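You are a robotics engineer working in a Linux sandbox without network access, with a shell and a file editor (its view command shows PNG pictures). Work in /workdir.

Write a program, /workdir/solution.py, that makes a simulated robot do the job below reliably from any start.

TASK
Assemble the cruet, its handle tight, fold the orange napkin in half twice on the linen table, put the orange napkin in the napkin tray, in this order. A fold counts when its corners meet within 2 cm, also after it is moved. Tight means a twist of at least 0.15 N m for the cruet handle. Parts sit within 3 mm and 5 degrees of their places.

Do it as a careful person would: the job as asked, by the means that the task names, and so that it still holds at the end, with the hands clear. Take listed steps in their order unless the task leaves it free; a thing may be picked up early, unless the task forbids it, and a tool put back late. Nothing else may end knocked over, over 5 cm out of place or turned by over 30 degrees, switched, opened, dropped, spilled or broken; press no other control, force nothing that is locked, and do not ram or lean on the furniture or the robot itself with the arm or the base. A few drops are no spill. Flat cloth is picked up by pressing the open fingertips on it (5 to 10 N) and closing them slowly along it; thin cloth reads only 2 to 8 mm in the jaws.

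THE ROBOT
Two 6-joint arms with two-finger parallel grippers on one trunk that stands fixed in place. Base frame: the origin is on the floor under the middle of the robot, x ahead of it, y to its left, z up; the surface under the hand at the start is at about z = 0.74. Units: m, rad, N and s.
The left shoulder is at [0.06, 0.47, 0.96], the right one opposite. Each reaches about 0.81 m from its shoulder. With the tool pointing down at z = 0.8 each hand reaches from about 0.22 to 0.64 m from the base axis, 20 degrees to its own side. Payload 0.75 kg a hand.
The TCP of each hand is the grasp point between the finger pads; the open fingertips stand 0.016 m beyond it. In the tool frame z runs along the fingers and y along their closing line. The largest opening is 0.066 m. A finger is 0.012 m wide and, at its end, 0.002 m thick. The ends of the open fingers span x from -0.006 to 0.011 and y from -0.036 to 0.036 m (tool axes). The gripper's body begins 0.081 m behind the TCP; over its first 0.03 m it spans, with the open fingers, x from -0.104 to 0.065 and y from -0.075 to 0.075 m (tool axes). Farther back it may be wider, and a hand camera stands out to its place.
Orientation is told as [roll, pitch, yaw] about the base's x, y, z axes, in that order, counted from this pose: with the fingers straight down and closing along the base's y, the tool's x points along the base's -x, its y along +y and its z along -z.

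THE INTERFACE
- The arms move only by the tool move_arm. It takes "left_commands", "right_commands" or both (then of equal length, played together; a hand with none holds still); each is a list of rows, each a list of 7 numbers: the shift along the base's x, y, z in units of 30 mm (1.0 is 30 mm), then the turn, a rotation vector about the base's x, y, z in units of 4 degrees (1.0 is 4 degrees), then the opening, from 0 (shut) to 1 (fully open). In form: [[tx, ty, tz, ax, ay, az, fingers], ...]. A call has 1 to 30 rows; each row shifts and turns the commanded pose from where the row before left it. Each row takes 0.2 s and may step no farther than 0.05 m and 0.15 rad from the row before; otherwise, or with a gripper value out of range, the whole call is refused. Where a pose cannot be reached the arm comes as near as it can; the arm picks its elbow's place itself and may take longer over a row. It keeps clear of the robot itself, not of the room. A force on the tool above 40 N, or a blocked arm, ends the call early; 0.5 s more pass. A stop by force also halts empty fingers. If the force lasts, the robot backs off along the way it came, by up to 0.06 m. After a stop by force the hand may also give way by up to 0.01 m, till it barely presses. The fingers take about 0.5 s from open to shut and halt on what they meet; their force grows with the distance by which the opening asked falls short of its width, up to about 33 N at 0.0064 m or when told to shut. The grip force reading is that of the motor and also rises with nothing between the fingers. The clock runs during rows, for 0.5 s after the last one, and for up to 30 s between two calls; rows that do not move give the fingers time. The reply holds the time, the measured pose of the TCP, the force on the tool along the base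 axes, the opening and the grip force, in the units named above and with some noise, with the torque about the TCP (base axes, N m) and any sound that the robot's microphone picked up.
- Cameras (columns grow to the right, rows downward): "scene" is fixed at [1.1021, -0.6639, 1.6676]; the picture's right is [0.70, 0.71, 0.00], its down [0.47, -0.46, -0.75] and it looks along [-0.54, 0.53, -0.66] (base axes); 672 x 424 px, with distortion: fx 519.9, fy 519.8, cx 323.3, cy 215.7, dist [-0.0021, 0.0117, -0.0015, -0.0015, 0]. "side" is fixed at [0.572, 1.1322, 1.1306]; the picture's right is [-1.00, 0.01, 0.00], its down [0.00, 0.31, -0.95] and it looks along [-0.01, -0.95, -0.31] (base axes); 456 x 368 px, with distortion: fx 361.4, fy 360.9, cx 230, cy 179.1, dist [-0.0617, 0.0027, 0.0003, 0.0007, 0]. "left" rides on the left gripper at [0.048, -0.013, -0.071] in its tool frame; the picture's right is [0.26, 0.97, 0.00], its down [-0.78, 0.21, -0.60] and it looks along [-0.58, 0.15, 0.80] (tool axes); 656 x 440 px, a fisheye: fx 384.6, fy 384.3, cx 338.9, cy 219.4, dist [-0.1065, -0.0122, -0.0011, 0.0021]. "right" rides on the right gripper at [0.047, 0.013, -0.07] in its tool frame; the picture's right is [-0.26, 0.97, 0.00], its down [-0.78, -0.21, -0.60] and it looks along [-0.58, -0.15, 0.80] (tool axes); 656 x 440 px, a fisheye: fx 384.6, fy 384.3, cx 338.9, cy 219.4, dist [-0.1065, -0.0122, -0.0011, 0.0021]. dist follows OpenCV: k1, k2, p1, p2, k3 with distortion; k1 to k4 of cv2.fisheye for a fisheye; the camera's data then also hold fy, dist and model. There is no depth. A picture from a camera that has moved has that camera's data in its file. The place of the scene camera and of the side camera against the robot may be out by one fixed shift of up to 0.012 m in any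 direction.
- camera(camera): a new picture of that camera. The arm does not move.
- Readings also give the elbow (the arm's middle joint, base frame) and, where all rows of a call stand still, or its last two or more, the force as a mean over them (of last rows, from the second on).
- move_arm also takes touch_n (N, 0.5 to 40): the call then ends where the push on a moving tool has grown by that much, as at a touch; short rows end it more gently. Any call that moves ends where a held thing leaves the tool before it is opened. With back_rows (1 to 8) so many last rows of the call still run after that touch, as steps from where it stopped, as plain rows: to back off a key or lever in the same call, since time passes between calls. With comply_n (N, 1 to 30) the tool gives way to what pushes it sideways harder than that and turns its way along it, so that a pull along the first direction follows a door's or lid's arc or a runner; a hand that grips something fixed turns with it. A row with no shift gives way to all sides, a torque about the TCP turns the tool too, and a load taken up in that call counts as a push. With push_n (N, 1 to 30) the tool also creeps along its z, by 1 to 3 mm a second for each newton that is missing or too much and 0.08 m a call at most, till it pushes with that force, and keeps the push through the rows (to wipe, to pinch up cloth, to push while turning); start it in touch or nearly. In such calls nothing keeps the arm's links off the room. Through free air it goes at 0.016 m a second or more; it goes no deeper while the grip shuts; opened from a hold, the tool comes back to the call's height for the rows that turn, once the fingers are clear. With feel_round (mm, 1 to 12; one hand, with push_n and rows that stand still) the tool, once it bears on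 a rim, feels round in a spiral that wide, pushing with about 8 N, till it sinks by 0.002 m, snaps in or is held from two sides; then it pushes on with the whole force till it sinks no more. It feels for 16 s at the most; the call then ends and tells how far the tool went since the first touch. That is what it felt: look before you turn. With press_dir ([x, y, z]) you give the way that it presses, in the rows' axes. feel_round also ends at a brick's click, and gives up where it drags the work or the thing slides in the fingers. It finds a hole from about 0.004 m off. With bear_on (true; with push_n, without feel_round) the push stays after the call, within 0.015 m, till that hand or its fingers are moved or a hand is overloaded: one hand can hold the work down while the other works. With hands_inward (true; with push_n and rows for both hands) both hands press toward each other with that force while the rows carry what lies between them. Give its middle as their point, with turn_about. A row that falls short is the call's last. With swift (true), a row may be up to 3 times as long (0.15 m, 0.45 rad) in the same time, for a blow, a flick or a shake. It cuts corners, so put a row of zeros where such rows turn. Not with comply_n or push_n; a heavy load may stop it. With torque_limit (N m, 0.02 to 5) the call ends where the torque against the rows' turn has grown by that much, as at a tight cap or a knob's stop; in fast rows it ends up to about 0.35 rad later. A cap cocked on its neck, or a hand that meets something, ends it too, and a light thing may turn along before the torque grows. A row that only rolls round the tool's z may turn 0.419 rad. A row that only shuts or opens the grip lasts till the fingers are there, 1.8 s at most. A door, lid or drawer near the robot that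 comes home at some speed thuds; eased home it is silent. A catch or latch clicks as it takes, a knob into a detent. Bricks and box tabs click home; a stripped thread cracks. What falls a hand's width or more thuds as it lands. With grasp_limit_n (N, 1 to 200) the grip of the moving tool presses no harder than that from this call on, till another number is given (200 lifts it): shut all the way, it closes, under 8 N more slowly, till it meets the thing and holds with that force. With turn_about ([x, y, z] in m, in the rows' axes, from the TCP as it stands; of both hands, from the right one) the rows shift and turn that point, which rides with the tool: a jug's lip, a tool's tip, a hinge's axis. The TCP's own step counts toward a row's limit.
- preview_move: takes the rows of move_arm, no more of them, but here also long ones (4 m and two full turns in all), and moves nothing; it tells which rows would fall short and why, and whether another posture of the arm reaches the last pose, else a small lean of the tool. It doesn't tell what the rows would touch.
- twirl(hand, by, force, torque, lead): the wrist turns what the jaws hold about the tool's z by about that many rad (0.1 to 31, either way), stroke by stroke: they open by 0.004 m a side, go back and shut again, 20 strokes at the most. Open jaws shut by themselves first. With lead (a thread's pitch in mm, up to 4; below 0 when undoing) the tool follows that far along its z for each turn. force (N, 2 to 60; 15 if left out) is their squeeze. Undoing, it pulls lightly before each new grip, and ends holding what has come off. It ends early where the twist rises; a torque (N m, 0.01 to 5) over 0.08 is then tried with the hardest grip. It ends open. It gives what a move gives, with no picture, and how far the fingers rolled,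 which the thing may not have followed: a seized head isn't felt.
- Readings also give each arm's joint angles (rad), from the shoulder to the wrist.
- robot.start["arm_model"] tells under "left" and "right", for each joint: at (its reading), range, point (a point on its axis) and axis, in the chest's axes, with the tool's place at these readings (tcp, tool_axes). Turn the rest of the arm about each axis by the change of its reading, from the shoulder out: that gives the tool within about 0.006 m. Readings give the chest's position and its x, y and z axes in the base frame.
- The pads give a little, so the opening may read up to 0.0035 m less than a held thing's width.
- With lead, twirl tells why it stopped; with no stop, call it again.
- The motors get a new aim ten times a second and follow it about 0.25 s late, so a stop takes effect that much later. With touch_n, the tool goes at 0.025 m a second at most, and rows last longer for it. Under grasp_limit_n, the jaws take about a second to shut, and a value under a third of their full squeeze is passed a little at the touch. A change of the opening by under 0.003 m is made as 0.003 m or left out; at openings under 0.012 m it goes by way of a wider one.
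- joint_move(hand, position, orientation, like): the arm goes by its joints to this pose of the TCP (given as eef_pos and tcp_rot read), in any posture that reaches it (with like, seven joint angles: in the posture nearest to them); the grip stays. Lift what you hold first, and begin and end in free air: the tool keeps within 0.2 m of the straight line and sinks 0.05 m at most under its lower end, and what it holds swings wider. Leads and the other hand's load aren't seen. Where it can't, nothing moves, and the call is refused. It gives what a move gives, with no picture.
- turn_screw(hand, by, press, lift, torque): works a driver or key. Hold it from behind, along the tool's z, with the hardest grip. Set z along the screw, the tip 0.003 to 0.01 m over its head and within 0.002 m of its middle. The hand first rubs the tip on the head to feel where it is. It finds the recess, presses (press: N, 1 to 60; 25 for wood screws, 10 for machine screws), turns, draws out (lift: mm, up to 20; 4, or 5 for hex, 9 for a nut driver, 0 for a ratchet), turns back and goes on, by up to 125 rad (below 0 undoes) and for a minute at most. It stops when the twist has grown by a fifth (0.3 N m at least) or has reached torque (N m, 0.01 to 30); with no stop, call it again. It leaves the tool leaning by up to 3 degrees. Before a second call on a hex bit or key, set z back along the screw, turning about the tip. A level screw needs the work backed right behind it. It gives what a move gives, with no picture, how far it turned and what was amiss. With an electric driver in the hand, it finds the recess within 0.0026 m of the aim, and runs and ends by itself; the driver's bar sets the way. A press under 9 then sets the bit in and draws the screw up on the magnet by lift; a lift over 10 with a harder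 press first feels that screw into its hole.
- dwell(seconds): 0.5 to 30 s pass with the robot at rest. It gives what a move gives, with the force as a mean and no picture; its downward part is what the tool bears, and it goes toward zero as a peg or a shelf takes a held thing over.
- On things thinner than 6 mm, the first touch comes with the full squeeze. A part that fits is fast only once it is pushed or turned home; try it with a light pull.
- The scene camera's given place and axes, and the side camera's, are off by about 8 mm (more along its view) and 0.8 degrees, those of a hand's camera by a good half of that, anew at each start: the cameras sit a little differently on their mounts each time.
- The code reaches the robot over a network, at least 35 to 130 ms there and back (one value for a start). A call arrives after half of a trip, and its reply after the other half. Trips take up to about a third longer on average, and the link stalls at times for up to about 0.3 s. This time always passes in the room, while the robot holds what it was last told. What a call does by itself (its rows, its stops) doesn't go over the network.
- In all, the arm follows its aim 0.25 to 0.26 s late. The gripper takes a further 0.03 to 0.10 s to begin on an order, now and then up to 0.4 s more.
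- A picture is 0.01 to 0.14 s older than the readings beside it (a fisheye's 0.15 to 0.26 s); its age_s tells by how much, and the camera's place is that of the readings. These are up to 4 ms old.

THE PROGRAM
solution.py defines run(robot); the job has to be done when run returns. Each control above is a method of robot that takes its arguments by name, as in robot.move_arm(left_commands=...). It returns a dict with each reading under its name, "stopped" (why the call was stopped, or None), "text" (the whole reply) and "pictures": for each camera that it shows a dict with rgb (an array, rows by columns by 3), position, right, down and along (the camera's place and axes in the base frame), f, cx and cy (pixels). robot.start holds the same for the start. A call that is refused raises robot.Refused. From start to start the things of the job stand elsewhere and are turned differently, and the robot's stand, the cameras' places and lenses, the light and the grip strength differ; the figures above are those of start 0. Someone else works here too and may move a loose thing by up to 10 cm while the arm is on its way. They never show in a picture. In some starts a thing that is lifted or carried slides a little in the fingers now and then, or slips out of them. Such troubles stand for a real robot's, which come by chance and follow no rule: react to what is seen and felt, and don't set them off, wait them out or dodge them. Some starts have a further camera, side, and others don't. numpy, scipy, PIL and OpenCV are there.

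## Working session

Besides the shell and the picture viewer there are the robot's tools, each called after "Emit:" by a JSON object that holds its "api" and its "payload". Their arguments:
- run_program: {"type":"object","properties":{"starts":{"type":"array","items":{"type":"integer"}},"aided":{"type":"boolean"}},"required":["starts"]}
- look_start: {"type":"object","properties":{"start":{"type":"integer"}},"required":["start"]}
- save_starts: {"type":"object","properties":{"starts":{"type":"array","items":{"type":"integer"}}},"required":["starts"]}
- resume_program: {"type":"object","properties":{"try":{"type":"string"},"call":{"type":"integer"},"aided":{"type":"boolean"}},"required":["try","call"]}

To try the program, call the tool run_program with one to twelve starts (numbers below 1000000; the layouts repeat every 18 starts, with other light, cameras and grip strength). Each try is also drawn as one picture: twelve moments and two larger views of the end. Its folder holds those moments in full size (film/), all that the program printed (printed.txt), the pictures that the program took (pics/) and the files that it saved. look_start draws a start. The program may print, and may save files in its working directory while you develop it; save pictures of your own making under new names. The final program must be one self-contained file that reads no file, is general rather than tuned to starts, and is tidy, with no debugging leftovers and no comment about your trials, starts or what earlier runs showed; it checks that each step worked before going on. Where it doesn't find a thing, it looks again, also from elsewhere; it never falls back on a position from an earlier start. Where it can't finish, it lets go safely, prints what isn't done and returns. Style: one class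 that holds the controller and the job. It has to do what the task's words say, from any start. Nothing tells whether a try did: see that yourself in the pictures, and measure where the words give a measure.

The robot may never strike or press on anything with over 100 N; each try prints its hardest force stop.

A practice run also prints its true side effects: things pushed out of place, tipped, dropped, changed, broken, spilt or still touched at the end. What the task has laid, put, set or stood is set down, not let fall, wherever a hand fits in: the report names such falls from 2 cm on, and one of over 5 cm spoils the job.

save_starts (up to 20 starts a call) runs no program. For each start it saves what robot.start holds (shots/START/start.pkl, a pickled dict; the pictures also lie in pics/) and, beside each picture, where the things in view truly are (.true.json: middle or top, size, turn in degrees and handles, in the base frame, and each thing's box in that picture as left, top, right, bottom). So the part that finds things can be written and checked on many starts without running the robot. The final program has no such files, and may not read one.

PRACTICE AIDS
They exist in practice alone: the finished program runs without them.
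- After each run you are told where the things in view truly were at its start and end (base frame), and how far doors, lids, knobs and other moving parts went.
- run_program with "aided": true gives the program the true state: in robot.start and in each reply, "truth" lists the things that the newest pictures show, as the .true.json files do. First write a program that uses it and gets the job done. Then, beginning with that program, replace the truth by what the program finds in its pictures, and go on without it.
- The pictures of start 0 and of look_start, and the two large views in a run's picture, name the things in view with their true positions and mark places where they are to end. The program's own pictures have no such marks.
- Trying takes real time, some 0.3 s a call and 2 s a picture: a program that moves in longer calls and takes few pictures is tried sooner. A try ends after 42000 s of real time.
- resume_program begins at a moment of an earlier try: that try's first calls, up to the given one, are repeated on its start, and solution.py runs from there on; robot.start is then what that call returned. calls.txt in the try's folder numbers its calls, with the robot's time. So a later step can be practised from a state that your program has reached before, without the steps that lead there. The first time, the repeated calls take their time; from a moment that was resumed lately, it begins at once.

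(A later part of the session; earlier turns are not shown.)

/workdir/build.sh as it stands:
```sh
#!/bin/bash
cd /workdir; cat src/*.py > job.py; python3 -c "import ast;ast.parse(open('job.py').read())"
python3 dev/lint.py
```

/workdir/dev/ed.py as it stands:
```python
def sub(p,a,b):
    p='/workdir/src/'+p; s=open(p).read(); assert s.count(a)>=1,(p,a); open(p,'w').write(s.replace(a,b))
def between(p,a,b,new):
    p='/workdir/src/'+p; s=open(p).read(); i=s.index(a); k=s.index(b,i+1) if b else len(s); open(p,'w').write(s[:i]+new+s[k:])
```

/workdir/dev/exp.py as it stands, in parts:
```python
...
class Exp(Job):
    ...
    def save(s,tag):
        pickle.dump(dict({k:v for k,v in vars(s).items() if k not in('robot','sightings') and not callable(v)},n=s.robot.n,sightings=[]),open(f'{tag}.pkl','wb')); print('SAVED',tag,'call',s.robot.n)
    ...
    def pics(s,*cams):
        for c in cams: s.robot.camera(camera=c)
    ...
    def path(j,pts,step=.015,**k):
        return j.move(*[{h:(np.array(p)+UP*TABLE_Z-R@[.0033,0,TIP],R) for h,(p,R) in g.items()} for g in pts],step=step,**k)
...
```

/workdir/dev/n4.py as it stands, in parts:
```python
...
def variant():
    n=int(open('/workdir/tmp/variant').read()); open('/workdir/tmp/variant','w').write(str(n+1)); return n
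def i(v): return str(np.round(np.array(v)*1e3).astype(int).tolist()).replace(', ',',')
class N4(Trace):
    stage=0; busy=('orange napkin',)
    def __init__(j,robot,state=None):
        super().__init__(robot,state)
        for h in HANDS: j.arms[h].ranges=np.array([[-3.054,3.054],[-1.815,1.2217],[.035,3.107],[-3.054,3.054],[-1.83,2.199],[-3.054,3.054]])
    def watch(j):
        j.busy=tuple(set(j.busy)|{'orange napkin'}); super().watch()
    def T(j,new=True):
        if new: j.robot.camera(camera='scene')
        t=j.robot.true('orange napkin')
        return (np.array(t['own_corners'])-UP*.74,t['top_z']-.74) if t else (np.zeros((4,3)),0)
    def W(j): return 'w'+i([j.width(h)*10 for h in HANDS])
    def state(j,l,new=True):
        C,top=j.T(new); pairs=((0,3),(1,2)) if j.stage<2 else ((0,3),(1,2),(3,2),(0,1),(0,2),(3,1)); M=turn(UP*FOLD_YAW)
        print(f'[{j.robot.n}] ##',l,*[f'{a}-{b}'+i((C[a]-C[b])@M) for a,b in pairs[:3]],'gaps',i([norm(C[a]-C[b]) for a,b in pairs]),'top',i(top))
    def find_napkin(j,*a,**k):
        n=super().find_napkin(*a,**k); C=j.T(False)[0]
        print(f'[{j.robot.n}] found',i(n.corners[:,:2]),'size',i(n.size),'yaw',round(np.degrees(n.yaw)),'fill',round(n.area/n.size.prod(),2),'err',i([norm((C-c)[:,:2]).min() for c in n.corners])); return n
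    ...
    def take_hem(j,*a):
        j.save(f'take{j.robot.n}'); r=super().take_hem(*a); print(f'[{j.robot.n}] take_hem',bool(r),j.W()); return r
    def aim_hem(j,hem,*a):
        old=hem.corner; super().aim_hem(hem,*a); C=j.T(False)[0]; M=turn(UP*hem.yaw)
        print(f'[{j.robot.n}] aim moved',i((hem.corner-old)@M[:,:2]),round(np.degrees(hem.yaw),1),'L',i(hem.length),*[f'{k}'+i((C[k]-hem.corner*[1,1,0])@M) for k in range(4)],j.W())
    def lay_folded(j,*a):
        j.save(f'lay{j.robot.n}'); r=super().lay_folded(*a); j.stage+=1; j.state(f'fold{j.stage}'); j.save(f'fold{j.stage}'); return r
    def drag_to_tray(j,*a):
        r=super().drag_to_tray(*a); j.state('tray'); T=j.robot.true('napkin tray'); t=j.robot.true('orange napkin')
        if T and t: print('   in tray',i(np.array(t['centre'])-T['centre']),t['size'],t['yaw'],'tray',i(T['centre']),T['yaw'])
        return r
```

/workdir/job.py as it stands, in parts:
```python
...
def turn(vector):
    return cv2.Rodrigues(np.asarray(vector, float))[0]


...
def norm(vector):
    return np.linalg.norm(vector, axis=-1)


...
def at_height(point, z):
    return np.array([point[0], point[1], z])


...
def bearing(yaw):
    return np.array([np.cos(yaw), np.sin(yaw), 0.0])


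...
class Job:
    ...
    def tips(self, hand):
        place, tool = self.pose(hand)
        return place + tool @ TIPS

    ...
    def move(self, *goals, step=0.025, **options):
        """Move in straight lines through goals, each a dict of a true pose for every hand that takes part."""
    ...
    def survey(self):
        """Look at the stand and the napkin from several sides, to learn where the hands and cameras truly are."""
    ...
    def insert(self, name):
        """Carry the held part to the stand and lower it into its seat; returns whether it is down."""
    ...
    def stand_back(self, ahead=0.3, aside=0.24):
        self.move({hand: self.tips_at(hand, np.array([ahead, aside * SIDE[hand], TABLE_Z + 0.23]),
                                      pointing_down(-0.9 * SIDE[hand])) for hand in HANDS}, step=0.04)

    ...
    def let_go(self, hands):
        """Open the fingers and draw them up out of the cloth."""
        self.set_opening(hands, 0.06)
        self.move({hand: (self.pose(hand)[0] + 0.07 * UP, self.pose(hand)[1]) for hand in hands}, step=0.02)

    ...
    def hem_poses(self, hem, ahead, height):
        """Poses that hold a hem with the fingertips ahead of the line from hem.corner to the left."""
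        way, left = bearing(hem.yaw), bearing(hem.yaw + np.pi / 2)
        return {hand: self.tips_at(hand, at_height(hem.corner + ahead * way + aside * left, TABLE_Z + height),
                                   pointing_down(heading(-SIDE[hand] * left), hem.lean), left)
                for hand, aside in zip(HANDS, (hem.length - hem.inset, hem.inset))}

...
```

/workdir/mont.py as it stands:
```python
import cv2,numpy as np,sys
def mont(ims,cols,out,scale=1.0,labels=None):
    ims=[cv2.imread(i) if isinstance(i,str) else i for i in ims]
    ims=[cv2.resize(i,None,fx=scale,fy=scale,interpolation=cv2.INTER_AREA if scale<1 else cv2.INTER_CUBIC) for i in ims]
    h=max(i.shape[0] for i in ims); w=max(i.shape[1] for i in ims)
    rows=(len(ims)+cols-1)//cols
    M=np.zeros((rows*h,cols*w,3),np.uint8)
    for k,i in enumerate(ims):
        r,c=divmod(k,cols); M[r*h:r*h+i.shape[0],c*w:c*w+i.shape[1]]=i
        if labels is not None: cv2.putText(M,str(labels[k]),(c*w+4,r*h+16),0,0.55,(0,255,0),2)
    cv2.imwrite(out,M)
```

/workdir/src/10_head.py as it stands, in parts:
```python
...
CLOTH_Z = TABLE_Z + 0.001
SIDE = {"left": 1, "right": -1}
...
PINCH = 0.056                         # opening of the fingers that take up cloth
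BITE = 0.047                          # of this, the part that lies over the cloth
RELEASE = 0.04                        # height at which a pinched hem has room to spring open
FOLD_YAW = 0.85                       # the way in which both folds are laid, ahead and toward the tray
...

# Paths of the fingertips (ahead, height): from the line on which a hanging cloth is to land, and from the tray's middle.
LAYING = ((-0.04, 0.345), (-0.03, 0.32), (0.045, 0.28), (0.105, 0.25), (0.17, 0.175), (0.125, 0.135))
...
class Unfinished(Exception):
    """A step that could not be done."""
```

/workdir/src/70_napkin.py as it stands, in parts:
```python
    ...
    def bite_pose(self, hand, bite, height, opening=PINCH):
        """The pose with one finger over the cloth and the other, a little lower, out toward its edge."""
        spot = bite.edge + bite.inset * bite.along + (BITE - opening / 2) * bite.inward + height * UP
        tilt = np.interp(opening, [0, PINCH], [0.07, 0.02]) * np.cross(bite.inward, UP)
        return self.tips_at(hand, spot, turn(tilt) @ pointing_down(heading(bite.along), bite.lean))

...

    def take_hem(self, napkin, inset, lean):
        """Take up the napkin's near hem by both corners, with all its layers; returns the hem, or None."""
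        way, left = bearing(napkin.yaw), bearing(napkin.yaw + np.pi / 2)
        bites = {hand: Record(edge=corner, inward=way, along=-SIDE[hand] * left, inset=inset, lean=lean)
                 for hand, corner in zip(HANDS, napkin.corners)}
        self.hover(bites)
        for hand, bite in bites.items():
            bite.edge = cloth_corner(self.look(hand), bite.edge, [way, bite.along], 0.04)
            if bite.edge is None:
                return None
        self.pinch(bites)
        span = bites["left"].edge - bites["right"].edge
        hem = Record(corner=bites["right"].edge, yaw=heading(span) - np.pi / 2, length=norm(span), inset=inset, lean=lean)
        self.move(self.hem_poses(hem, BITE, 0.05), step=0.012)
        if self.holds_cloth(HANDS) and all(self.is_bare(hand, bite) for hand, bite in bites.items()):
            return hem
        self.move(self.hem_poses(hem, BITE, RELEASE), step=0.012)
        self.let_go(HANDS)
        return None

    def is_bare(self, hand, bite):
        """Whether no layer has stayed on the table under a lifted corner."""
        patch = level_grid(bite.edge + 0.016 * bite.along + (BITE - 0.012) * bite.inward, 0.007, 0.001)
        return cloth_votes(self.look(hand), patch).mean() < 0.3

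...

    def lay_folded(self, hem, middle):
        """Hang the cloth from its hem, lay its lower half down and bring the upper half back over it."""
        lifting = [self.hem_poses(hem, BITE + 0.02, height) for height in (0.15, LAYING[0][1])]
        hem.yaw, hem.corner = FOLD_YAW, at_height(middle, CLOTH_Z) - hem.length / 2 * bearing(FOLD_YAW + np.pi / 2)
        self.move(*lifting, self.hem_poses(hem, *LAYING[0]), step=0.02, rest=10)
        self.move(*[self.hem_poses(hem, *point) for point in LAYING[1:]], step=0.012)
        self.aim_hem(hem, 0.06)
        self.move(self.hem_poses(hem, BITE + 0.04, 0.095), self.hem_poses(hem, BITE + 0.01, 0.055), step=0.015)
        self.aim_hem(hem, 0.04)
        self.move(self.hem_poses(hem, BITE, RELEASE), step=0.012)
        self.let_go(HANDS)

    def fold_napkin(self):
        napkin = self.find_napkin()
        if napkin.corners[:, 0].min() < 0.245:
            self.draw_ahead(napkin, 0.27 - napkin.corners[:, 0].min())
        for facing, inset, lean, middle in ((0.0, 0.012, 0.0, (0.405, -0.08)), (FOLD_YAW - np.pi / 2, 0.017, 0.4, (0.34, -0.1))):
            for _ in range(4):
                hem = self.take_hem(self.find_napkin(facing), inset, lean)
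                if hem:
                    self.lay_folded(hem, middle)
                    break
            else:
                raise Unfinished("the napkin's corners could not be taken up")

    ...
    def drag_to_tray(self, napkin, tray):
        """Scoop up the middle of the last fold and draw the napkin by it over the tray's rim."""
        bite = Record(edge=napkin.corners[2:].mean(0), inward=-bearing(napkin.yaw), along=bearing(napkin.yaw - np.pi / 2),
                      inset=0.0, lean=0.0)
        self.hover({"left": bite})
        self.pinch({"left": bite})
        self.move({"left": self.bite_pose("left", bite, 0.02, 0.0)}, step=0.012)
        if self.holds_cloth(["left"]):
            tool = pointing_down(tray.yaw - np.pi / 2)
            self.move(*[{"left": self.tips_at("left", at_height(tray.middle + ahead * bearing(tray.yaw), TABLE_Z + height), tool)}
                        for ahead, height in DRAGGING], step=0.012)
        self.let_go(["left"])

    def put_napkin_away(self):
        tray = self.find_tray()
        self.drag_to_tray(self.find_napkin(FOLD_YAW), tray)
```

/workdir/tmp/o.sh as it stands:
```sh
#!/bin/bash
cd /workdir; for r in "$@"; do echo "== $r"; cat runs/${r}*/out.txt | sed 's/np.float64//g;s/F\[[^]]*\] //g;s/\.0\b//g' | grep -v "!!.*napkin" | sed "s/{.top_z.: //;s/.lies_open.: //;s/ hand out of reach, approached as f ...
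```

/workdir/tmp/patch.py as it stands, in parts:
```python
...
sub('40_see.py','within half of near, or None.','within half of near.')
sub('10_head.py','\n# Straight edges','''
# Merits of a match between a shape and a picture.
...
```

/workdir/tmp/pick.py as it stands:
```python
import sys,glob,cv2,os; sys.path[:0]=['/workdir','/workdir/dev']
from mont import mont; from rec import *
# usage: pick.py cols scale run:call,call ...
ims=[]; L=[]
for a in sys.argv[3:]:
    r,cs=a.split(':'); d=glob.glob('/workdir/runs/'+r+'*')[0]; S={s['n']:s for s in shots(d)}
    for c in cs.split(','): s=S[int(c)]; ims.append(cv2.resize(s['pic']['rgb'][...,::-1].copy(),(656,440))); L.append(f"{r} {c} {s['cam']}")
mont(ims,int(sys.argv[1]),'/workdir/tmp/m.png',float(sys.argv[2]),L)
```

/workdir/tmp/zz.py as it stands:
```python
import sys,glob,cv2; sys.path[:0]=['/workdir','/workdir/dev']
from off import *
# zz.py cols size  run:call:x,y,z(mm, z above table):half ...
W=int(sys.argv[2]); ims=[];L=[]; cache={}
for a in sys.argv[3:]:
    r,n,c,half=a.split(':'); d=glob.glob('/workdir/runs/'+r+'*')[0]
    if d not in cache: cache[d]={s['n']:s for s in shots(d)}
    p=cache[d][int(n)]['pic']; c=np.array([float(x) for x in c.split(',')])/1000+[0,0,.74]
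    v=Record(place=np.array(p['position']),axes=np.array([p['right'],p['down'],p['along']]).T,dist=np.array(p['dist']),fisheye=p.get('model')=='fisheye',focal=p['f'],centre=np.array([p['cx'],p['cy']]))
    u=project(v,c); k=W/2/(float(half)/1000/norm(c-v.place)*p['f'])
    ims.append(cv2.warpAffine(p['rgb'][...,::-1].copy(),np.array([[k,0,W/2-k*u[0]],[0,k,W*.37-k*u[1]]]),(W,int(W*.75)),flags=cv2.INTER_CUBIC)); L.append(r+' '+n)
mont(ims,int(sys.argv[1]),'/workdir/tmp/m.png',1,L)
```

View /workdir/tmp/m.png

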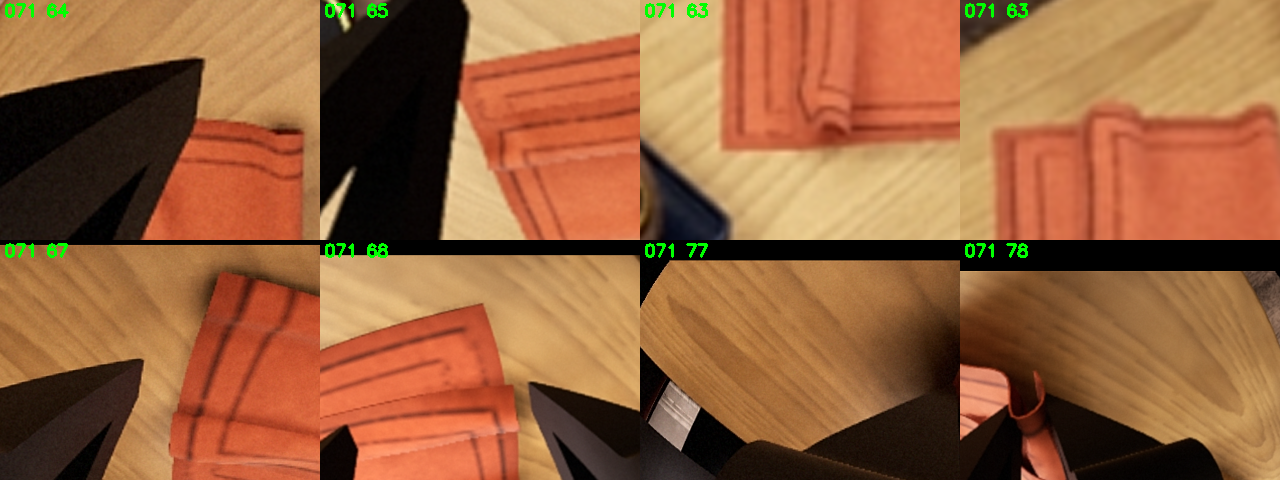

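```bash
cd /workdir
python3 - <<'E'
import sys; sys.path.insert(0,'dev')
from ed import *
sub('../dev/n4.py',"t['size'],t['yaw'],'tray'","'tray'")
sub('../dev/n4.py',"j.save(f'lay{j.robot.n}');","j.hem=a[0]; j.save(f'lay{j.robot.n}');")
E
echo 0 > tmp/variant
cat > solution.py <<'E'
import sys; sys.path[:0]=['/workdir/dev']
from n4 import *
def run(robot):
    j=N4(robot,'071*/lay48'); v=variant(); wide,z=((.004,.04),(.0,.065),(.004,.065))[v]
    hem=Record(corner=at_height((.274,-.178),CLOTH_Z),yaw=0.01,length=.354,inset=.012-wide,lean=0.)
    lifting = [j.hem_poses(hem, BITE + 0.02, height) for height in (0.15, LAYING[0][1])]
    hem.yaw, hem.corner = FOLD_YAW, at_height((.405,-.08), CLOTH_Z) - hem.length / 2 * bearing(FOLD_YAW + np.pi / 2)
    j.move(*lifting, j.hem_poses(hem, *LAYING[0]), step=0.02, rest=10); j.pics('scene','side')
    C=j.T(False)[0]; print('hang',*[f'{k}'+i((C[k]-hem.corner*[1,1,0])@turn(UP*hem.yaw)) for k in range(4)])
    j.move(*[j.hem_poses(hem, *point) for point in LAYING[1:]], step=0.012)
    j.aim_hem(hem, 0.06); j.hem=hem; j.save('over'); j.pics('scene')
    j.move(j.hem_poses(hem, BITE + 0.04, 0.095), j.hem_poses(hem, BITE, z), step=0.015); j.state('down'); j.pics('left','right'); print(i(norm(j.tips('left')-j.tips('right'))))
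    j.let_go(HANDS); j.state('free')
E
```

```text
(no output)
```

Emit:
{"api": "resume_program", "payload": {"try": "071_start0", "call": 48, "aided": true}}

```text
start 0: the program ran to its end; ended at 75 s after 16 calls; force stops 0; side effects: none; picture: runs/072_start0/film.png
truly, at the start (base frame, m): salt pot middle [0.355, -0.272, 0.775], turned -90.0 degrees; pepper pot middle [0.355, -0.342, 0.775], turned -90.0 degrees; oregano pot middle [0.433, -0.45, 0.775], turned -90.0 degrees; mustard pot middle [0.352, -0.418, 0.775], turned -90.0 degrees; cruet column middle [0.5, -0.45, 0.771], turned -90.0 degrees; cruet handle middle [0.55, -0.42, 0.764], turned -90.0 degrees; orange napkin middle [0.452, 0.001, 0.741], its own corners [[0.273, 0.178, 0.741], [0.278, -0.178, 0.741], [0.629, -0.172, 0.741], [0.625, 0.174, 0.741]], 98% lying open; linen table top [0.545, -0.02, 0.74], turned -90.0 degrees; napkin tray top [0.445, 0.32, 0.745], turned -90.0 degrees; cruet tray middle [0.445, -0.36, 0.746], turned -90.0 degrees; cruet stand middle [0.489, -0.324, 0.783], turned -90.0 degrees; napkin tray middle [0.445, 0.32, 0.755], turned -90.0 degrees
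truly, at the end (base frame, m): salt pot middle [0.355, -0.272, 0.775], turned -90.0 degrees; pepper pot middle [0.355, -0.342, 0.775], turned -90.0 degrees; oregano pot middle [0.433, -0.45, 0.775], turned -90.0 degrees; mustard pot middle [0.352, -0.418, 0.775], turned -90.0 degrees; cruet column middle [0.5, -0.45, 0.771], turned -90.0 degrees; cruet handle middle [0.55, -0.42, 0.764], turned -90.0 degrees; orange napkin middle [0.445, -0.03, 0.742], its own corners [[0.294, 0.072, 0.745], [0.531, -0.187, 0.742], [0.523, -0.209, 0.741], [0.263, 0.027, 0.741]], 47% lying open; linen table top [0.545, -0.02, 0.74], turned -90.0 degrees; napkin tray top [0.445, 0.32, 0.745], turned -90.0 degrees; cruet stand middle [0.489, -0.324, 0.783], turned -90.0 degrees; cruet tray middle [0.445, -0.36, 0.746], turned -90.0 degrees; napkin tray middle [0.445, 0.32, 0.755], turned -90.0 degrees
```

Emit:
{"api": "resume_program", "payload": {"try": "071_start0", "call": 48, "aided": true}}

```text
start 0: the program ran to its end; ended at 74 s after 16 calls; force stops 0; side effects: none; picture: runs/073_start0/film.png
truly, at the start (base frame, m): salt pot middle [0.355, -0.272, 0.775], turned -90.0 degrees; pepper pot middle [0.355, -0.342, 0.775], turned -90.0 degrees; oregano pot middle [0.433, -0.45, 0.775], turned -90.0 degrees; mustard pot middle [0.352, -0.418, 0.775], turned -90.0 degrees; cruet column middle [0.5, -0.45, 0.771], turned -90.0 degrees; cruet handle middle [0.55, -0.42, 0.764], turned -90.0 degrees; orange napkin middle [0.452, 0.001, 0.741], its own corners [[0.273, 0.178, 0.741], [0.278, -0.178, 0.741], [0.629, -0.172, 0.741], [0.625, 0.174, 0.741]], 98% lying open; linen table top [0.545, -0.02, 0.74], turned -90.0 degrees; napkin tray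 top [0.445, 0.32, 0.745], turned -90.0 degrees; cruet tray middle [0.445, -0.36, 0.746], turned -90.0 degrees; cruet stand middle [0.489, -0.324, 0.783], turned -90.0 degrees; napkin tray middle [0.445, 0.32, 0.755], turned -90.0 degrees
truly, at the end (base frame, m): salt pot middle [0.355, -0.272, 0.775], turned -90.0 degrees; pepper pot middle [0.355, -0.342, 0.775], turned -90.0 degrees; oregano pot middle [0.433, -0.45, 0.775], turned -90.0 degrees; mustard pot middle [0.352, -0.418, 0.775], turned -90.0 degrees; cruet column middle [0.5, -0.45, 0.771], turned -90.0 degrees; cruet handle middle [0.55, -0.42, 0.764], turned -90.0 degrees; orange napkin middle [0.447, -0.029, 0.743], its own corners [[0.277, 0.022, 0.743], [0.544, -0.182, 0.742], [0.524, -0.208, 0.741], [0.265, 0.028, 0.741]], 47% lying open; linen table top [0.545, -0.02, 0.74], turned -90.0 degrees; napkin tray top [0.445, 0.32, 0.745], turned -90.0 degrees; cruet stand middle [0.489, -0.324, 0.783], turned -90.0 degrees; cruet tray middle [0.445, -0.36, 0.746], turned -90.0 degrees; napkin tray middle [0.445, 0.32, 0.755], turned -90.0 degrees
```

```bash
cd /workdir && tmp/o.sh 072 073 | grep -v bread; python3 tmp/zz.py 4 320 072:51:380,-100,200:260 072:52:380,-100,200:260 072:57:480,-10,100:220 072:59:430,-50,30:190 072:65:430,-50,10:190 073:57:480,-10,100:220 073:59:430,-50,30:190 073:65:430,-50,10:190 2>&1 | tail -1; grep camera runs/072*/calls.txt | awk '{printf "%s ",$1}'
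```

```text
== 072
hang 0[-34,351,361] 1[-41,0,344] 2[-42,3,28] 3[-43,355,33]
[56] aim moved [-20,6] 48.2 L 354 0[145,346,151] 1[140,-4,127] 2[1,-3,1] 3[3,348,1] w[16,18]
SAVED over call 56
[59] ## down 0-3[46,2,55] 1-2[46,3,40] gaps [72,61] top 68
336
[64] ## free 0-3[54,6,4] 1-2[22,9,1] gaps [55,23] top 25
== 073
hang 0[-35,347,361] 1[-41,3,345] 2[-38,0,29] 3[-43,353,33]
[56] aim moved [-19,6] 48.7 L 354 0[147,341,151] 1[144,-4,135] 2[1,-2,1] 3[8,348,1] w[16,18]
SAVED over call 56
[59] ## down 0-3[41,-1,82] 1-2[45,5,65] gaps [92,79] top 95
329
[64] ## free 0-3[3,-13,2] 1-2[33,2,1] gaps [14,33] top 28
KeyError: 65
3 4 5 7 8 9 10 12 13 15 16 18 19 21 22 24 25 27 28 29 31 32 33 35 36 47 48 51 52 55 56 57 59 60 61 64 
```

```bash
cd /workdir && python3 tmp/zz.py 4 320 072:51:380,-100,200:260 072:52:380,-100,200:260 072:57:480,-10,100:220 072:59:430,-50,30:190 072:64:430,-50,10:190 073:57:480,-10,100:220 073:59:430,-50,30:190 073:64:430,-50,10:190
```

```text
(no output)
```

View /workdir/tmp/m.png

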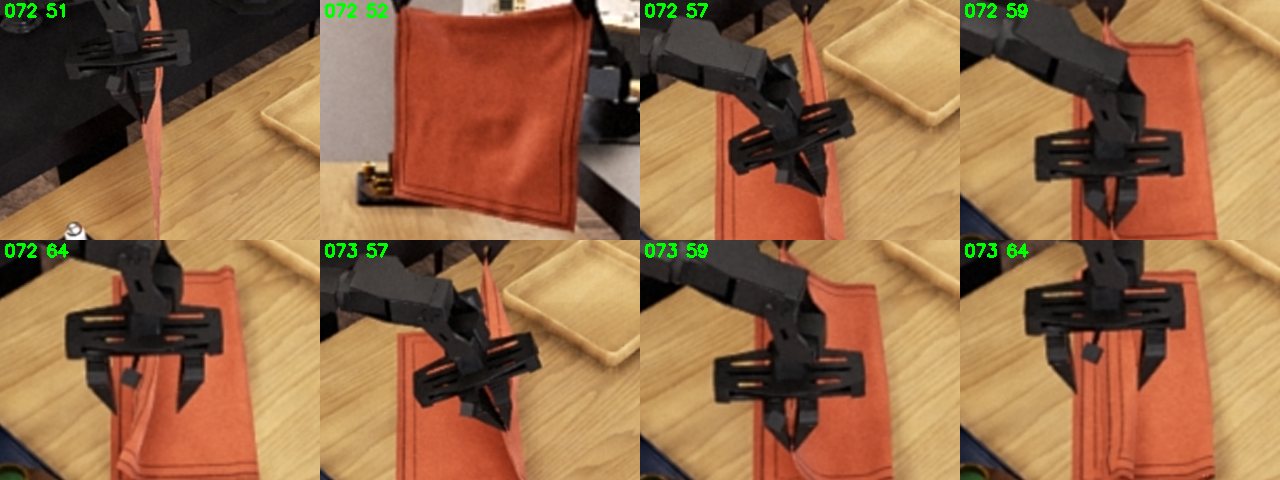

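```bash
cd /workdir
python3 - <<'E'
import sys; sys.path.insert(0,'dev')
from ed import *
f='70_napkin.py'
sub(f,"(BITE - opening / 2)","(bite.depth - opening / 2)")
sub(f,"def take_hem(self, napkin, inset, lean):","def take_hem(self, napkin, fold):")
sub(f,"along=-SIDE[hand] * left, inset=inset, lean=lean)","along=-SIDE[hand] * left, **vars(fold))")
sub(f,"length=norm(span), inset=inset, lean=lean)","length=norm(span), **vars(fold))")
s=open('src/'+f).read()
s=s.replace("(hem, BITE","(hem, hem.depth").replace("(BITE - 0.012)","(bite.depth - 0.012)").replace("inset=0.0, lean=0.0)","depth=0.047, inset=0.0, lean=0.0)")
s=s.replace("def lay_folded(self, hem, middle)","def lay_folded(self, hem)").replace("at_height(middle, CLOTH_Z)","at_height(hem.middle, CLOTH_Z)")
s=s.replace("for facing, inset, lean, middle in ((0.0, 0.012, 0.0, (0.405, -0.08)), (FOLD_YAW - np.pi / 2, 0.017, 0.4, (0.34, -0.1))):","for fold in FOLDS:")
s=s.replace("self.find_napkin(facing), inset, lean)","self.find_napkin(fold.facing), fold)").replace("self.lay_folded(hem, middle)","self.lay_folded(hem)")
open('src/'+f,'w').write(s)
sub('10_head.py',"BITE = 0.047                          # of this, the part that lies over the cloth\n","")
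sub('10_head.py',"# Paths of the fingertips","""# For each fold: the way from the hem that is taken into the cloth, how deep and how far from its ends the
# fingers take it, how far the hands lean apart, and where the hem's middle is laid.
FOLDS = (Record(facing=0.0, depth=0.038, inset=0.014, lean=0.0, middle=(0.405, -0.08)),
         Record(facing=FOLD_YAW - np.pi / 2, depth=0.047, inset=0.017, lean=0.4, middle=(0.34, -0.1)))

# Paths of the fingertips""")
sub('../dev/n4.py',"j.state(f'fold{j.stage}'); j.save(f'fold{j.stage}'); return r","g=j.state(f'fold{j.stage}'); j.save(f'fold{j.stage}')\n        if g>j.limit: j.stand_back(); j.pics('scene'); raise Unfinished('bad fold')\n        return r")
sub('../dev/n4.py',"'top',i(top))\n","'top',i(top))\n        return max(norm(C[a]-C[b]) for a,b in pairs)\n")
sub('../dev/n4.py',"stage=0;","stage=0; limit=.035;")
E
cat > solution.py <<'E'
import sys; sys.path[:0]=['/workdir/dev']
from n4 import *
def run(robot):
    j=N4(robot); j.survey(); j.save('survey')
    try: j.fold_napkin(); j.put_napkin_away()
    except Unfinished as e: print(e)
E
cat > tmp/o.sh <<'E'
#!/bin/bash
cd /workdir; for r in "$@"; do for d in runs/${r}*; do echo "== $d"; cat $d/out.txt | sed 's/np.float64//g;s/F\[[^]]*\] //g;s/\.0\b//g' | grep -v "!!.*orange\|bread\|^SAVED\|^calib 1\|^calib 0.9" | sed "s/ hand out of reach, approached as far as the arm can/ OOR/" | cut -c1-150; done; done
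E
./build.sh
```

```text
(no output)
```

Emit:
{"api": "run_program", "payload": {"starts": [0,1,2,4], "aided": true}}

```text
start 0: the program ran to its end; ended at 126 s after 92 calls; force stops 0; side effects: none; picture: runs/074_start0/film.png
truly, at the start (base frame, m): salt pot middle [0.355, -0.272, 0.775], turned -90.0 degrees; pepper pot middle [0.355, -0.342, 0.775], turned -90.0 degrees; oregano pot middle [0.433, -0.45, 0.775], turned -90.0 degrees; mustard pot middle [0.352, -0.418, 0.775], turned -90.0 degrees; cruet column middle [0.5, -0.45, 0.771], turned -90.0 degrees; cruet handle middle [0.55, -0.42, 0.764], turned -90.0 degrees; orange napkin middle [0.452, 0.001, 0.741], its own corners [[0.273, 0.178, 0.741], [0.278, -0.178, 0.741], [0.629, -0.172, 0.741], [0.625, 0.174, 0.741]], 98% lying open; linen table top [0.545, -0.02, 0.74], turned -90.0 degrees; napkin tray top [0.445, 0.32, 0.745], turned -90.0 degrees; cruet tray middle [0.445, -0.36, 0.746], turned -90.0 degrees; cruet stand middle [0.489, -0.324, 0.783], turned -90.0 degrees; napkin tray middle [0.445, 0.32, 0.755], turned -90.0 degrees
truly, at the end (base frame, m): salt pot middle [0.355, -0.272, 0.775], turned -90.0 degrees; pepper pot middle [0.355, -0.342, 0.775], turned -90.0 degrees; oregano pot middle [0.433, -0.45, 0.775], turned -90.0 degrees; mustard pot middle [0.352, -0.418, 0.775], turned -90.0 degrees; cruet column middle [0.5, -0.45, 0.771], turned -90.0 degrees; cruet handle middle [0.55, -0.42, 0.764], turned -90.0 degrees; orange napkin middle [0.377, -0.039, 0.745], its own corners [[0.396, -0.132, 0.775], [0.396, -0.155, 0.746], [0.38, -0.158, 0.743], [0.366, -0.136, 0.75]], 26% lying open; linen table top [0.545, -0.02, 0.74], turned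 -90.0 degrees; napkin tray top [0.445, 0.32, 0.745], turned -90.0 degrees; napkin tray middle [0.445, 0.32, 0.755], turned -90.0 degrees; cruet tray middle [0.445, -0.36, 0.746], turned -90.0 degrees; cruet stand middle [0.489, -0.324, 0.783], turned -90.0 degrees

start 1: the program ran to its end; ended at 148 s after 103 calls; force stops 0; side effects: none; picture: runs/074_start1/film.png
truly, at the start (base frame, m): salt pot middle [0.355, -0.272, 0.775], turned -90.0 degrees; pepper pot middle [0.355, -0.342, 0.775], turned -90.0 degrees; oregano pot middle [0.433, -0.45, 0.775], turned -90.0 degrees; mustard pot middle [0.352, -0.418, 0.775], turned -90.0 degrees; cruet column middle [0.5, -0.45, 0.771], turned -90.0 degrees; cruet handle middle [0.55, -0.42, 0.764], turned -90.0 degrees; orange napkin middle [0.421, -0.033, 0.741], its own corners [[0.259, 0.16, 0.741], [0.232, -0.195, 0.741], [0.582, -0.221, 0.741], [0.609, 0.124, 0.741]], 98% lying open; linen table top [0.545, -0.02, 0.74], turned -90.0 degrees; napkin tray top [0.445, 0.32, 0.745], turned -90.0 degrees; cruet tray middle [0.445, -0.36, 0.746], turned -90.0 degrees; cruet stand middle [0.489, -0.324, 0.783], turned -90.0 degrees; napkin tray middle [0.445, 0.32, 0.755], turned -90.0 degrees
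truly, at the end (base frame, m): salt pot middle [0.355, -0.272, 0.775], turned -90.0 degrees; pepper pot middle [0.355, -0.342, 0.775], turned -90.0 degrees; oregano pot middle [0.433, -0.45, 0.775], turned -90.0 degrees; mustard pot middle [0.352, -0.418, 0.775], turned -90.0 degrees; cruet column middle [0.5, -0.45, 0.771], turned -90.0 degrees; cruet handle middle [0.55, -0.42, 0.764], turned -90.0 degrees; orange napkin middle [0.377, -0.035, 0.745], its own corners [[0.371, -0.135, 0.776], [0.399, -0.144, 0.745], [0.378, -0.155, 0.742], [0.371, -0.14, 0.742]], 25% lying open; linen table top [0.545, -0.02, 0.74], turned -90.0 degrees; napkin tray top [0.445, 0.32, 0.745], turned -90.0 degrees; napkin tray middle [0.445, 0.32, 0.755], turned -90.0 degrees; cruet tray middle [0.445, -0.36, 0.746], turned -90.0 degrees; cruet stand middle [0.489, -0.324, 0.783], turned -90.0 degrees

start 2: the program ran to its end; ended at 122 s after 92 calls; force stops 0; side effects: none; picture: runs/074_start2/film.png
truly, at the start (base frame, m): salt pot middle [0.355, -0.272, 0.775], turned -90.0 degrees; pepper pot middle [0.355, -0.342, 0.775], turned -90.0 degrees; oregano pot middle [0.433, -0.45, 0.775], turned -90.0 degrees; mustard pot middle [0.352, -0.418, 0.775], turned -90.0 degrees; cruet column middle [0.5, -0.45, 0.771], turned -90.0 degrees; cruet handle middle [0.55, -0.42, 0.764], turned -90.0 degrees; orange napkin middle [0.46, -0.042, 0.741], its own corners [[0.285, 0.139, 0.741], [0.283, -0.217, 0.741], [0.634, -0.219, 0.741], [0.637, 0.128, 0.741]], 97% lying open; linen table top [0.545, -0.02, 0.74], turned -90.0 degrees; napkin tray top [0.445, 0.32, 0.745], turned -90.0 degrees; cruet tray middle [0.445, -0.36, 0.746], turned -90.0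 degrees; cruet stand middle [0.489, -0.324, 0.783], turned -90.0 degrees; napkin tray middle [0.445, 0.32, 0.755], turned -90.0 degrees
truly, at the end (base frame, m): salt pot middle [0.355, -0.272, 0.775], turned -90.0 degrees; pepper pot middle [0.355, -0.342, 0.775], turned -90.0 degrees; oregano pot middle [0.433, -0.45, 0.775], turned -90.0 degrees; mustard pot middle [0.352, -0.418, 0.775], turned -90.0 degrees; cruet column middle [0.5, -0.45, 0.771], turned -90.0 degrees; cruet handle middle [0.55, -0.42, 0.764], turned -90.0 degrees; orange napkin middle [0.357, -0.05, 0.745], its own corners [[0.328, -0.165, 0.741], [0.403, -0.158, 0.754], [0.358, -0.166, 0.741], [0.331, -0.167, 0.741]], 30% lying open; linen table top [0.545, -0.02, 0.74], turned -90.0 degrees; napkin tray top [0.445, 0.32, 0.745], turned -90.0 degrees; napkin tray middle [0.445, 0.32, 0.755], turned -90.0 degrees; cruet tray middle [0.445, -0.36, 0.746], turned -90.0 degrees; cruet stand middle [0.489, -0.324, 0.783], turned -90.0 degrees

start 4: the program ran to its end; ended at 149 s after 108 calls; force stops 0; side effects: none; picture: runs/074_start4/film.png
truly, at the start (base frame, m): salt pot middle [0.355, -0.272, 0.775], turned -90.0 degrees; pepper pot middle [0.355, -0.342, 0.775], turned -90.0 degrees; oregano pot middle [0.433, -0.45, 0.775], turned -90.0 degrees; mustard pot middle [0.352, -0.418, 0.775], turned -90.0 degrees; cruet column middle [0.5, -0.45, 0.771], turned -90.0 degrees; cruet handle middle [0.55, -0.42, 0.764], turned -90.0 degrees; orange napkin middle [0.414, -0.021, 0.741], its own corners [[0.21, 0.126, 0.741], [0.27, -0.225, 0.741], [0.616, -0.164, 0.741], [0.558, 0.178, 0.741]], 98% lying open; linen table top [0.545, -0.02, 0.74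], turned -90.0 degrees; napkin tray top [0.445, 0.32, 0.745], turned -90.0 degrees; cruet tray middle [0.445, -0.36, 0.746], turned -90.0 degrees; cruet stand middle [0.489, -0.324, 0.783], turned -90.0 degrees; napkin tray middle [0.445, 0.32, 0.755], turned -90.0 degrees
truly, at the end (base frame, m): salt pot middle [0.355, -0.272, 0.775], turned -90.0 degrees; pepper pot middle [0.355, -0.342, 0.775], turned -90.0 degrees; oregano pot middle [0.433, -0.45, 0.775], turned -90.0 degrees; mustard pot middle [0.352, -0.418, 0.775], turned -90.0 degrees; cruet column middle [0.5, -0.45, 0.771], turned -90.0 degrees; cruet handle middle [0.55, -0.42, 0.764], turned -90.0 degrees; orange napkin middle [0.374, -0.036, 0.744], its own corners [[0.33, -0.147, 0.747], [0.397, -0.148, 0.744], [0.376, -0.156, 0.741], [0.347, -0.158, 0.742]], 28% lying open; linen table top [0.545, -0.02, 0.74], turned -90.0 degrees; napkin tray top [0.445, 0.32, 0.745], turned -90.0 degrees; napkin tray middle [0.445, 0.32, 0.755], turned -90.0 degrees; cruet tray middle [0.445, -0.36, 0.746], turned -90.0 degrees; cruet stand middle [0.489, -0.324, 0.783], turned -90.0 degrees
```

```bash
cd /workdir && tmp/o.sh 074
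```

```text
== runs/074_start0
[29] found [[268,176],[276,-178],[624,-170],[618,176]] size [364,356] yaw 0 fill 0.96 err [5,2,5,7]
[33] found [[268,176],[278,-178],[626,-170],[618,176]] size [366,354] yaw 0 fill 0.96 err [5,0,4,7]
[44] pinch l0[4,0] r1[4,0] w[61,61]
[47] take_hem True w[18,18]
[53] aim moved [0,0] 54.2 L 355 0[163,336,137] 1[124,-12,135] 2[-31,1,1] 3[3,350,1] w[16,18]
[56] aim moved [-31,0] 49.3 L 355 0[51,351,58] 1[78,4,54] 2[1,-2,1] 3[3,350,1] w[18,18]
[60] ## fold1 0-3[-9,-2,0] 1-2[-2,6,0] gaps [9,6] top 21
[64] found [[354,128],[248,4],[528,-240],[638,-88]] size [379,191] yaw -41 fill 0.86 err [155,4,21,178]
[74] pinch l r0[4,3] 3[3,12] w[24,22]
[77] take_hem True w[24,22]
[83] aim moved [0,0] 48.7 L 167 0[124,3,142] 1[-4,5,7] 2[-17,15,4] 3[124,21,128] w[22,22]
[86] aim moved [-20,14] 48.7 L 167 0[78,-11,64] 1[16,-9,7] 2[3,1,4] 3[77,7,50] w[22,22]
[90] ## fold2 0-3[23,-20,25] 1-2[13,-10,3] 3-2[7,25,7] gaps [39,17,27,37,44,36] top 39
bad fold
== runs/074_start1
[29] found [[256,158],[230,-194],[574,-218],[602,122]] size [359,356] yaw -5 fill 0.96 err [4,2,9,7]
[43] found [[296,158],[270,-196],[608,-216],[614,132]] size [354,357] yaw -3 fill 0.94 err [2,3,9,5]
[54] pinch l0[3,-2] r1[3,0] w[37,71]
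[57] take_hem True w[17,17]
[63] aim moved [-23,14] 46.8 L 356 0[140,334,161] 1[147,-2,129] 2[-1,-2,1] 3[2,348,1] w[17,17]
[66] aim moved [-2,0] 46.7 L 356 0[53,344,80] 1[51,7,55] 2[1,-3,1] 3[3,348,1] w[17,17]
[70] ## fold1 0-3[-6,-8,15] 1-2[23,8,1] gaps [18,25] top 21
[74] found [[366,150],[244,22],[540,-206],[628,-82]] size [387,179] yaw -41 fill 0.87 err [156,19,26,146]
[85] pinch l r0[11,-4] 3[3,2] w[31,20]
[88] take_hem True w[24,20]
[94] aim moved [0,0] 48.7 L 160 0[122,17,171] 1[5,7,6] 2[-16,15,3] 3[128,3,132] w[24,20]
[97] aim moved [-19,19] 48.7 L 160 0[77,-4,94] 1[24,-12,6] 2[3,-4,3] 3[79,-16,54] w[24,20]
[101] ## fold2 0-3[4,3,34] 1-2[22,-9,3] 3-2[7,15,0] gaps [34,24,17,43,40,28] top 36
bad fold
== runs/074_start2
[29] found [[290,142],[286,-212],[634,-214],[642,128]] size [363,356] yaw -2 fill 0.96 err [6,6,5,5]
[33] found [[290,142],[286,-212],[632,-214],[640,128]] size [363,355] yaw -2 fill 0.96 err [6,6,5,3]
[44] pinch l0[-3,5] r1[0,-5] w[19,74]
[47] take_hem True w[19,19]
[53] aim moved [0,0] 53.1 L 356 0[146,343,135] 1[123,-6,134] 2[-25,-1,1] 3[-6,350,1] w[19,15]
[56] aim moved [-22,-1] 49.6 L 356 0[42,358,56] 1[64,8,52] 2[-3,-1,1] 3[-5,350,1] w[19,15]
[60] ## fold1 0-3[6,8,0] 1-2[-2,14,0] gaps [10,14] top 23
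[64] found [[368,144],[262,14],[528,-230],[634,-88]] size [375,187] yaw -43 fill 0.89 err [170,8,12,170]
[74] pinch l r0[1,2] 3[9,-4] w[25,22]
[77] take_hem True w[25,22]
[83] aim moved [0,0] 48.7 L 178 0[121,6,144] 1[-3,3,14] 2[-38,32,1] 3[122,3,131] w[25,22]
[86] aim moved [-34,35] 48.7 L 178 0[88,-28,66] 1[31,-32,14] 2[-4,-3,1] 3[89,-31,53] w[25,22]
[90] ## fold2 0-3[0,4,0] 1-2[36,-29,13] 3-2[-19,20,0] gaps [4,48,27,76,30,74] top 21
bad fold
== runs/074_start4
[32] found [[210,122],[270,-226],[616,-164],[556,174]] size [362,356] yaw 9 fill 0.96 err [4,1,0,4]
[47] found [[270,122],[334,-228],[674,-156],[572,178]] size [354,361] yaw 11 fill 0.94 err [5,3,2,4]
[59] pinch l0[3,-4] r1[1,3] w[63,73]
[62] take_hem True w[18,18]
[68] aim moved [0,0] 48.7 L 357 0[131,347,155] 1[122,9,135] 2[-32,18,1] 3[-11,368,1] w[18,18]
[71] aim moved [-33,14] 45.7 L 357 0[66,334,77] 1[81,-2,55] 2[1,2,1] 3[3,353,1] w[18,18]
[75] ## fold1 0-3[5,0,12] 1-2[-5,9,0] gaps [13,10] top 14
[79] found [[372,158],[248,24],[510,-212],[636,-80]] size [368,193] yaw -44 fill 0.92 err [164,14,5,185]
[90] pinch l r0[0,9] 3[1,4] w[70,21]
[93] take_hem True w[28,21]
[99] aim moved [0,0] 48.7 L 176 0[114,18,164] 1[2,14,5] 2[-18,24,1] 3[121,5,125] w[28,21]
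[102] aim moved [-21,24] 48.7 L 176 0[76,-6,94] 1[22,-10,5] 2[3,0,1] 3[77,-19,55] w[28,21]
[106] ## fold2 0-3[-3,20,5] 1-2[20,-10,3] 3-2[-21,20,1] gaps [21,23,29,67,47,51] top 22
bad fold
```

```bash
cd /workdir; python3 tmp/zz.py 4 320 074_start0:62:440,-50,0:230 074_start1:72:440,-50,0:230 074_start2:62:440,-50,0:230 074_start4:77:440,-50,0:230 074_start0:92:375,-40,0:150 074_start1:103:375,-40,0:150 074_start2:92:375,-40,0:150 074_start4:108:375,-40,0:150; cp tmp/m.png tmp/m1.png; python3 tmp/pick.py 4 0.48 074_start0:66,67,76,77,82,83,85,86 074_start4:81,82,92,93,98,99,101,102
```

```text
(no output)
```

View /workdir/tmp/m1.png

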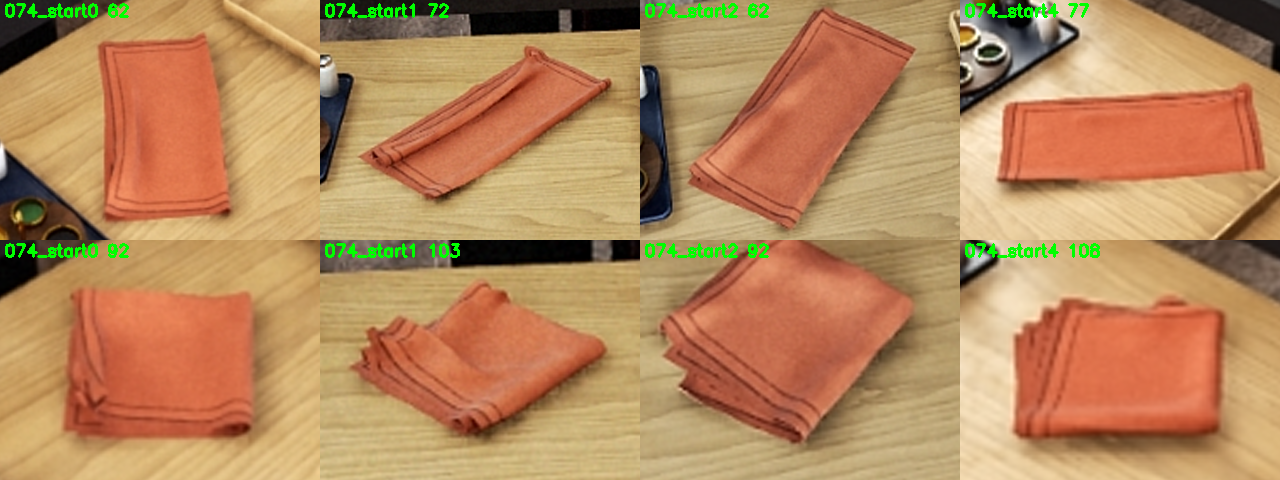

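View /workdir/tmp/m.png

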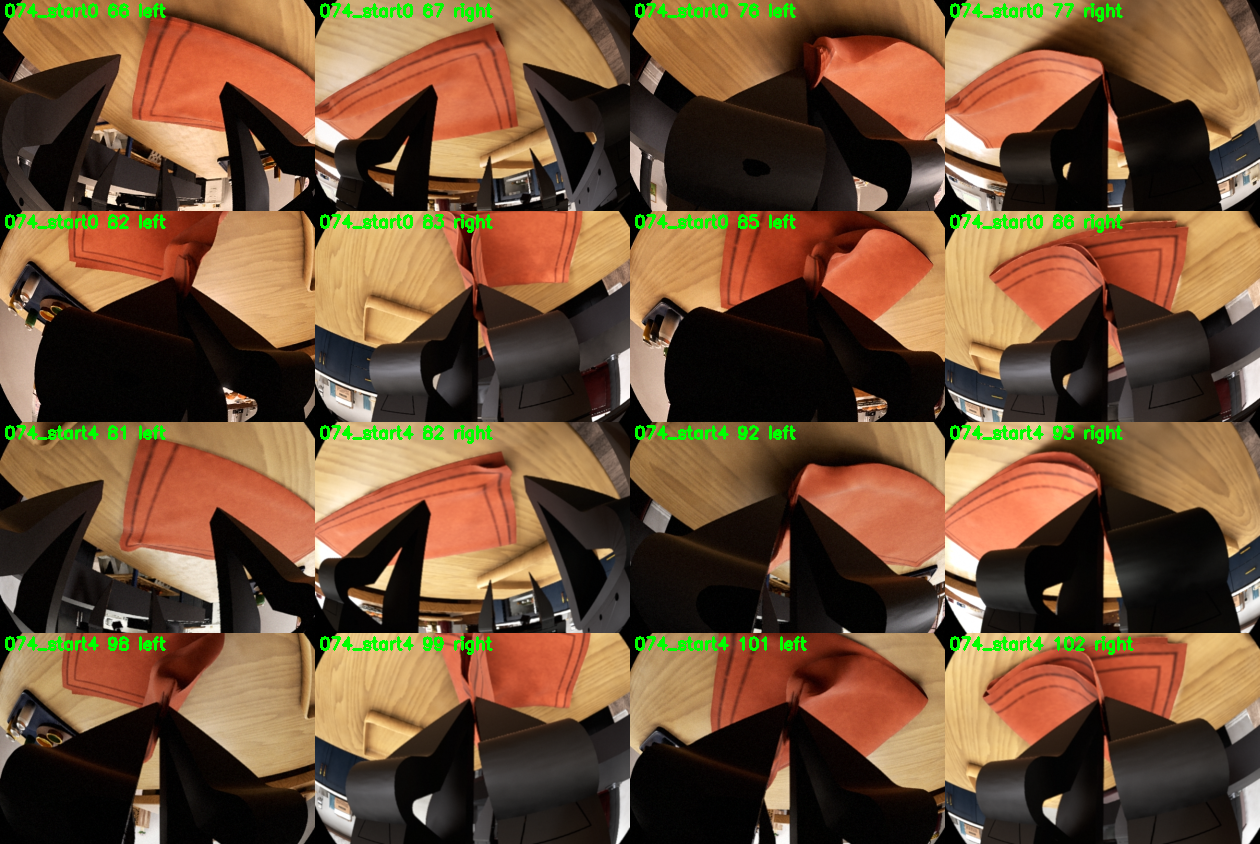

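```bash
cd /workdir
cat >> dev/n4.py <<'E'
    def at(j,l,hem,new=True):
        C=j.T(new)[0]; M=turn(UP*hem.yaw)
        print(f'[{j.robot.n}]',l,*[f'{k}'+i((C[k]-hem.corner*[1,1,0])@M) for k in (0,3,1,2)],'1-2'+i((C[1]-C[2])@M),j.W()); return C
    def hang(j,hem,point=LAYING[0],yaw=FOLD_YAW):
        lifting = [j.hem_poses(hem, hem.depth + 0.02, height) for height in (0.15, point[1])]
        hem.yaw, hem.corner = yaw, at_height(hem.middle, CLOTH_Z) - hem.length / 2 * bearing(yaw + np.pi / 2)
        j.move(*lifting, j.hem_poses(hem, *point), step=0.02, rest=10)
E
cat > solution.py <<'E'
import sys; sys.path[:0]=['/workdir/dev']
from n4 import *
def run(robot):
    j=N4(robot,('074_start4/lay93','074_start0/lay77')[variant()]); hem=j.hem
    j.at('held',hem); j.hang(hem); j.at('hang',hem); j.pics('right')
    for p in ((-.03,.32),(0.008,.3),(.045,.28),(.105,.25),(.17,.175)):
        j.move(j.hem_poses(hem,*p),step=.012); j.at(str(p),hem)
E
echo 0 > tmp/variant
```

```text
(no output)
```

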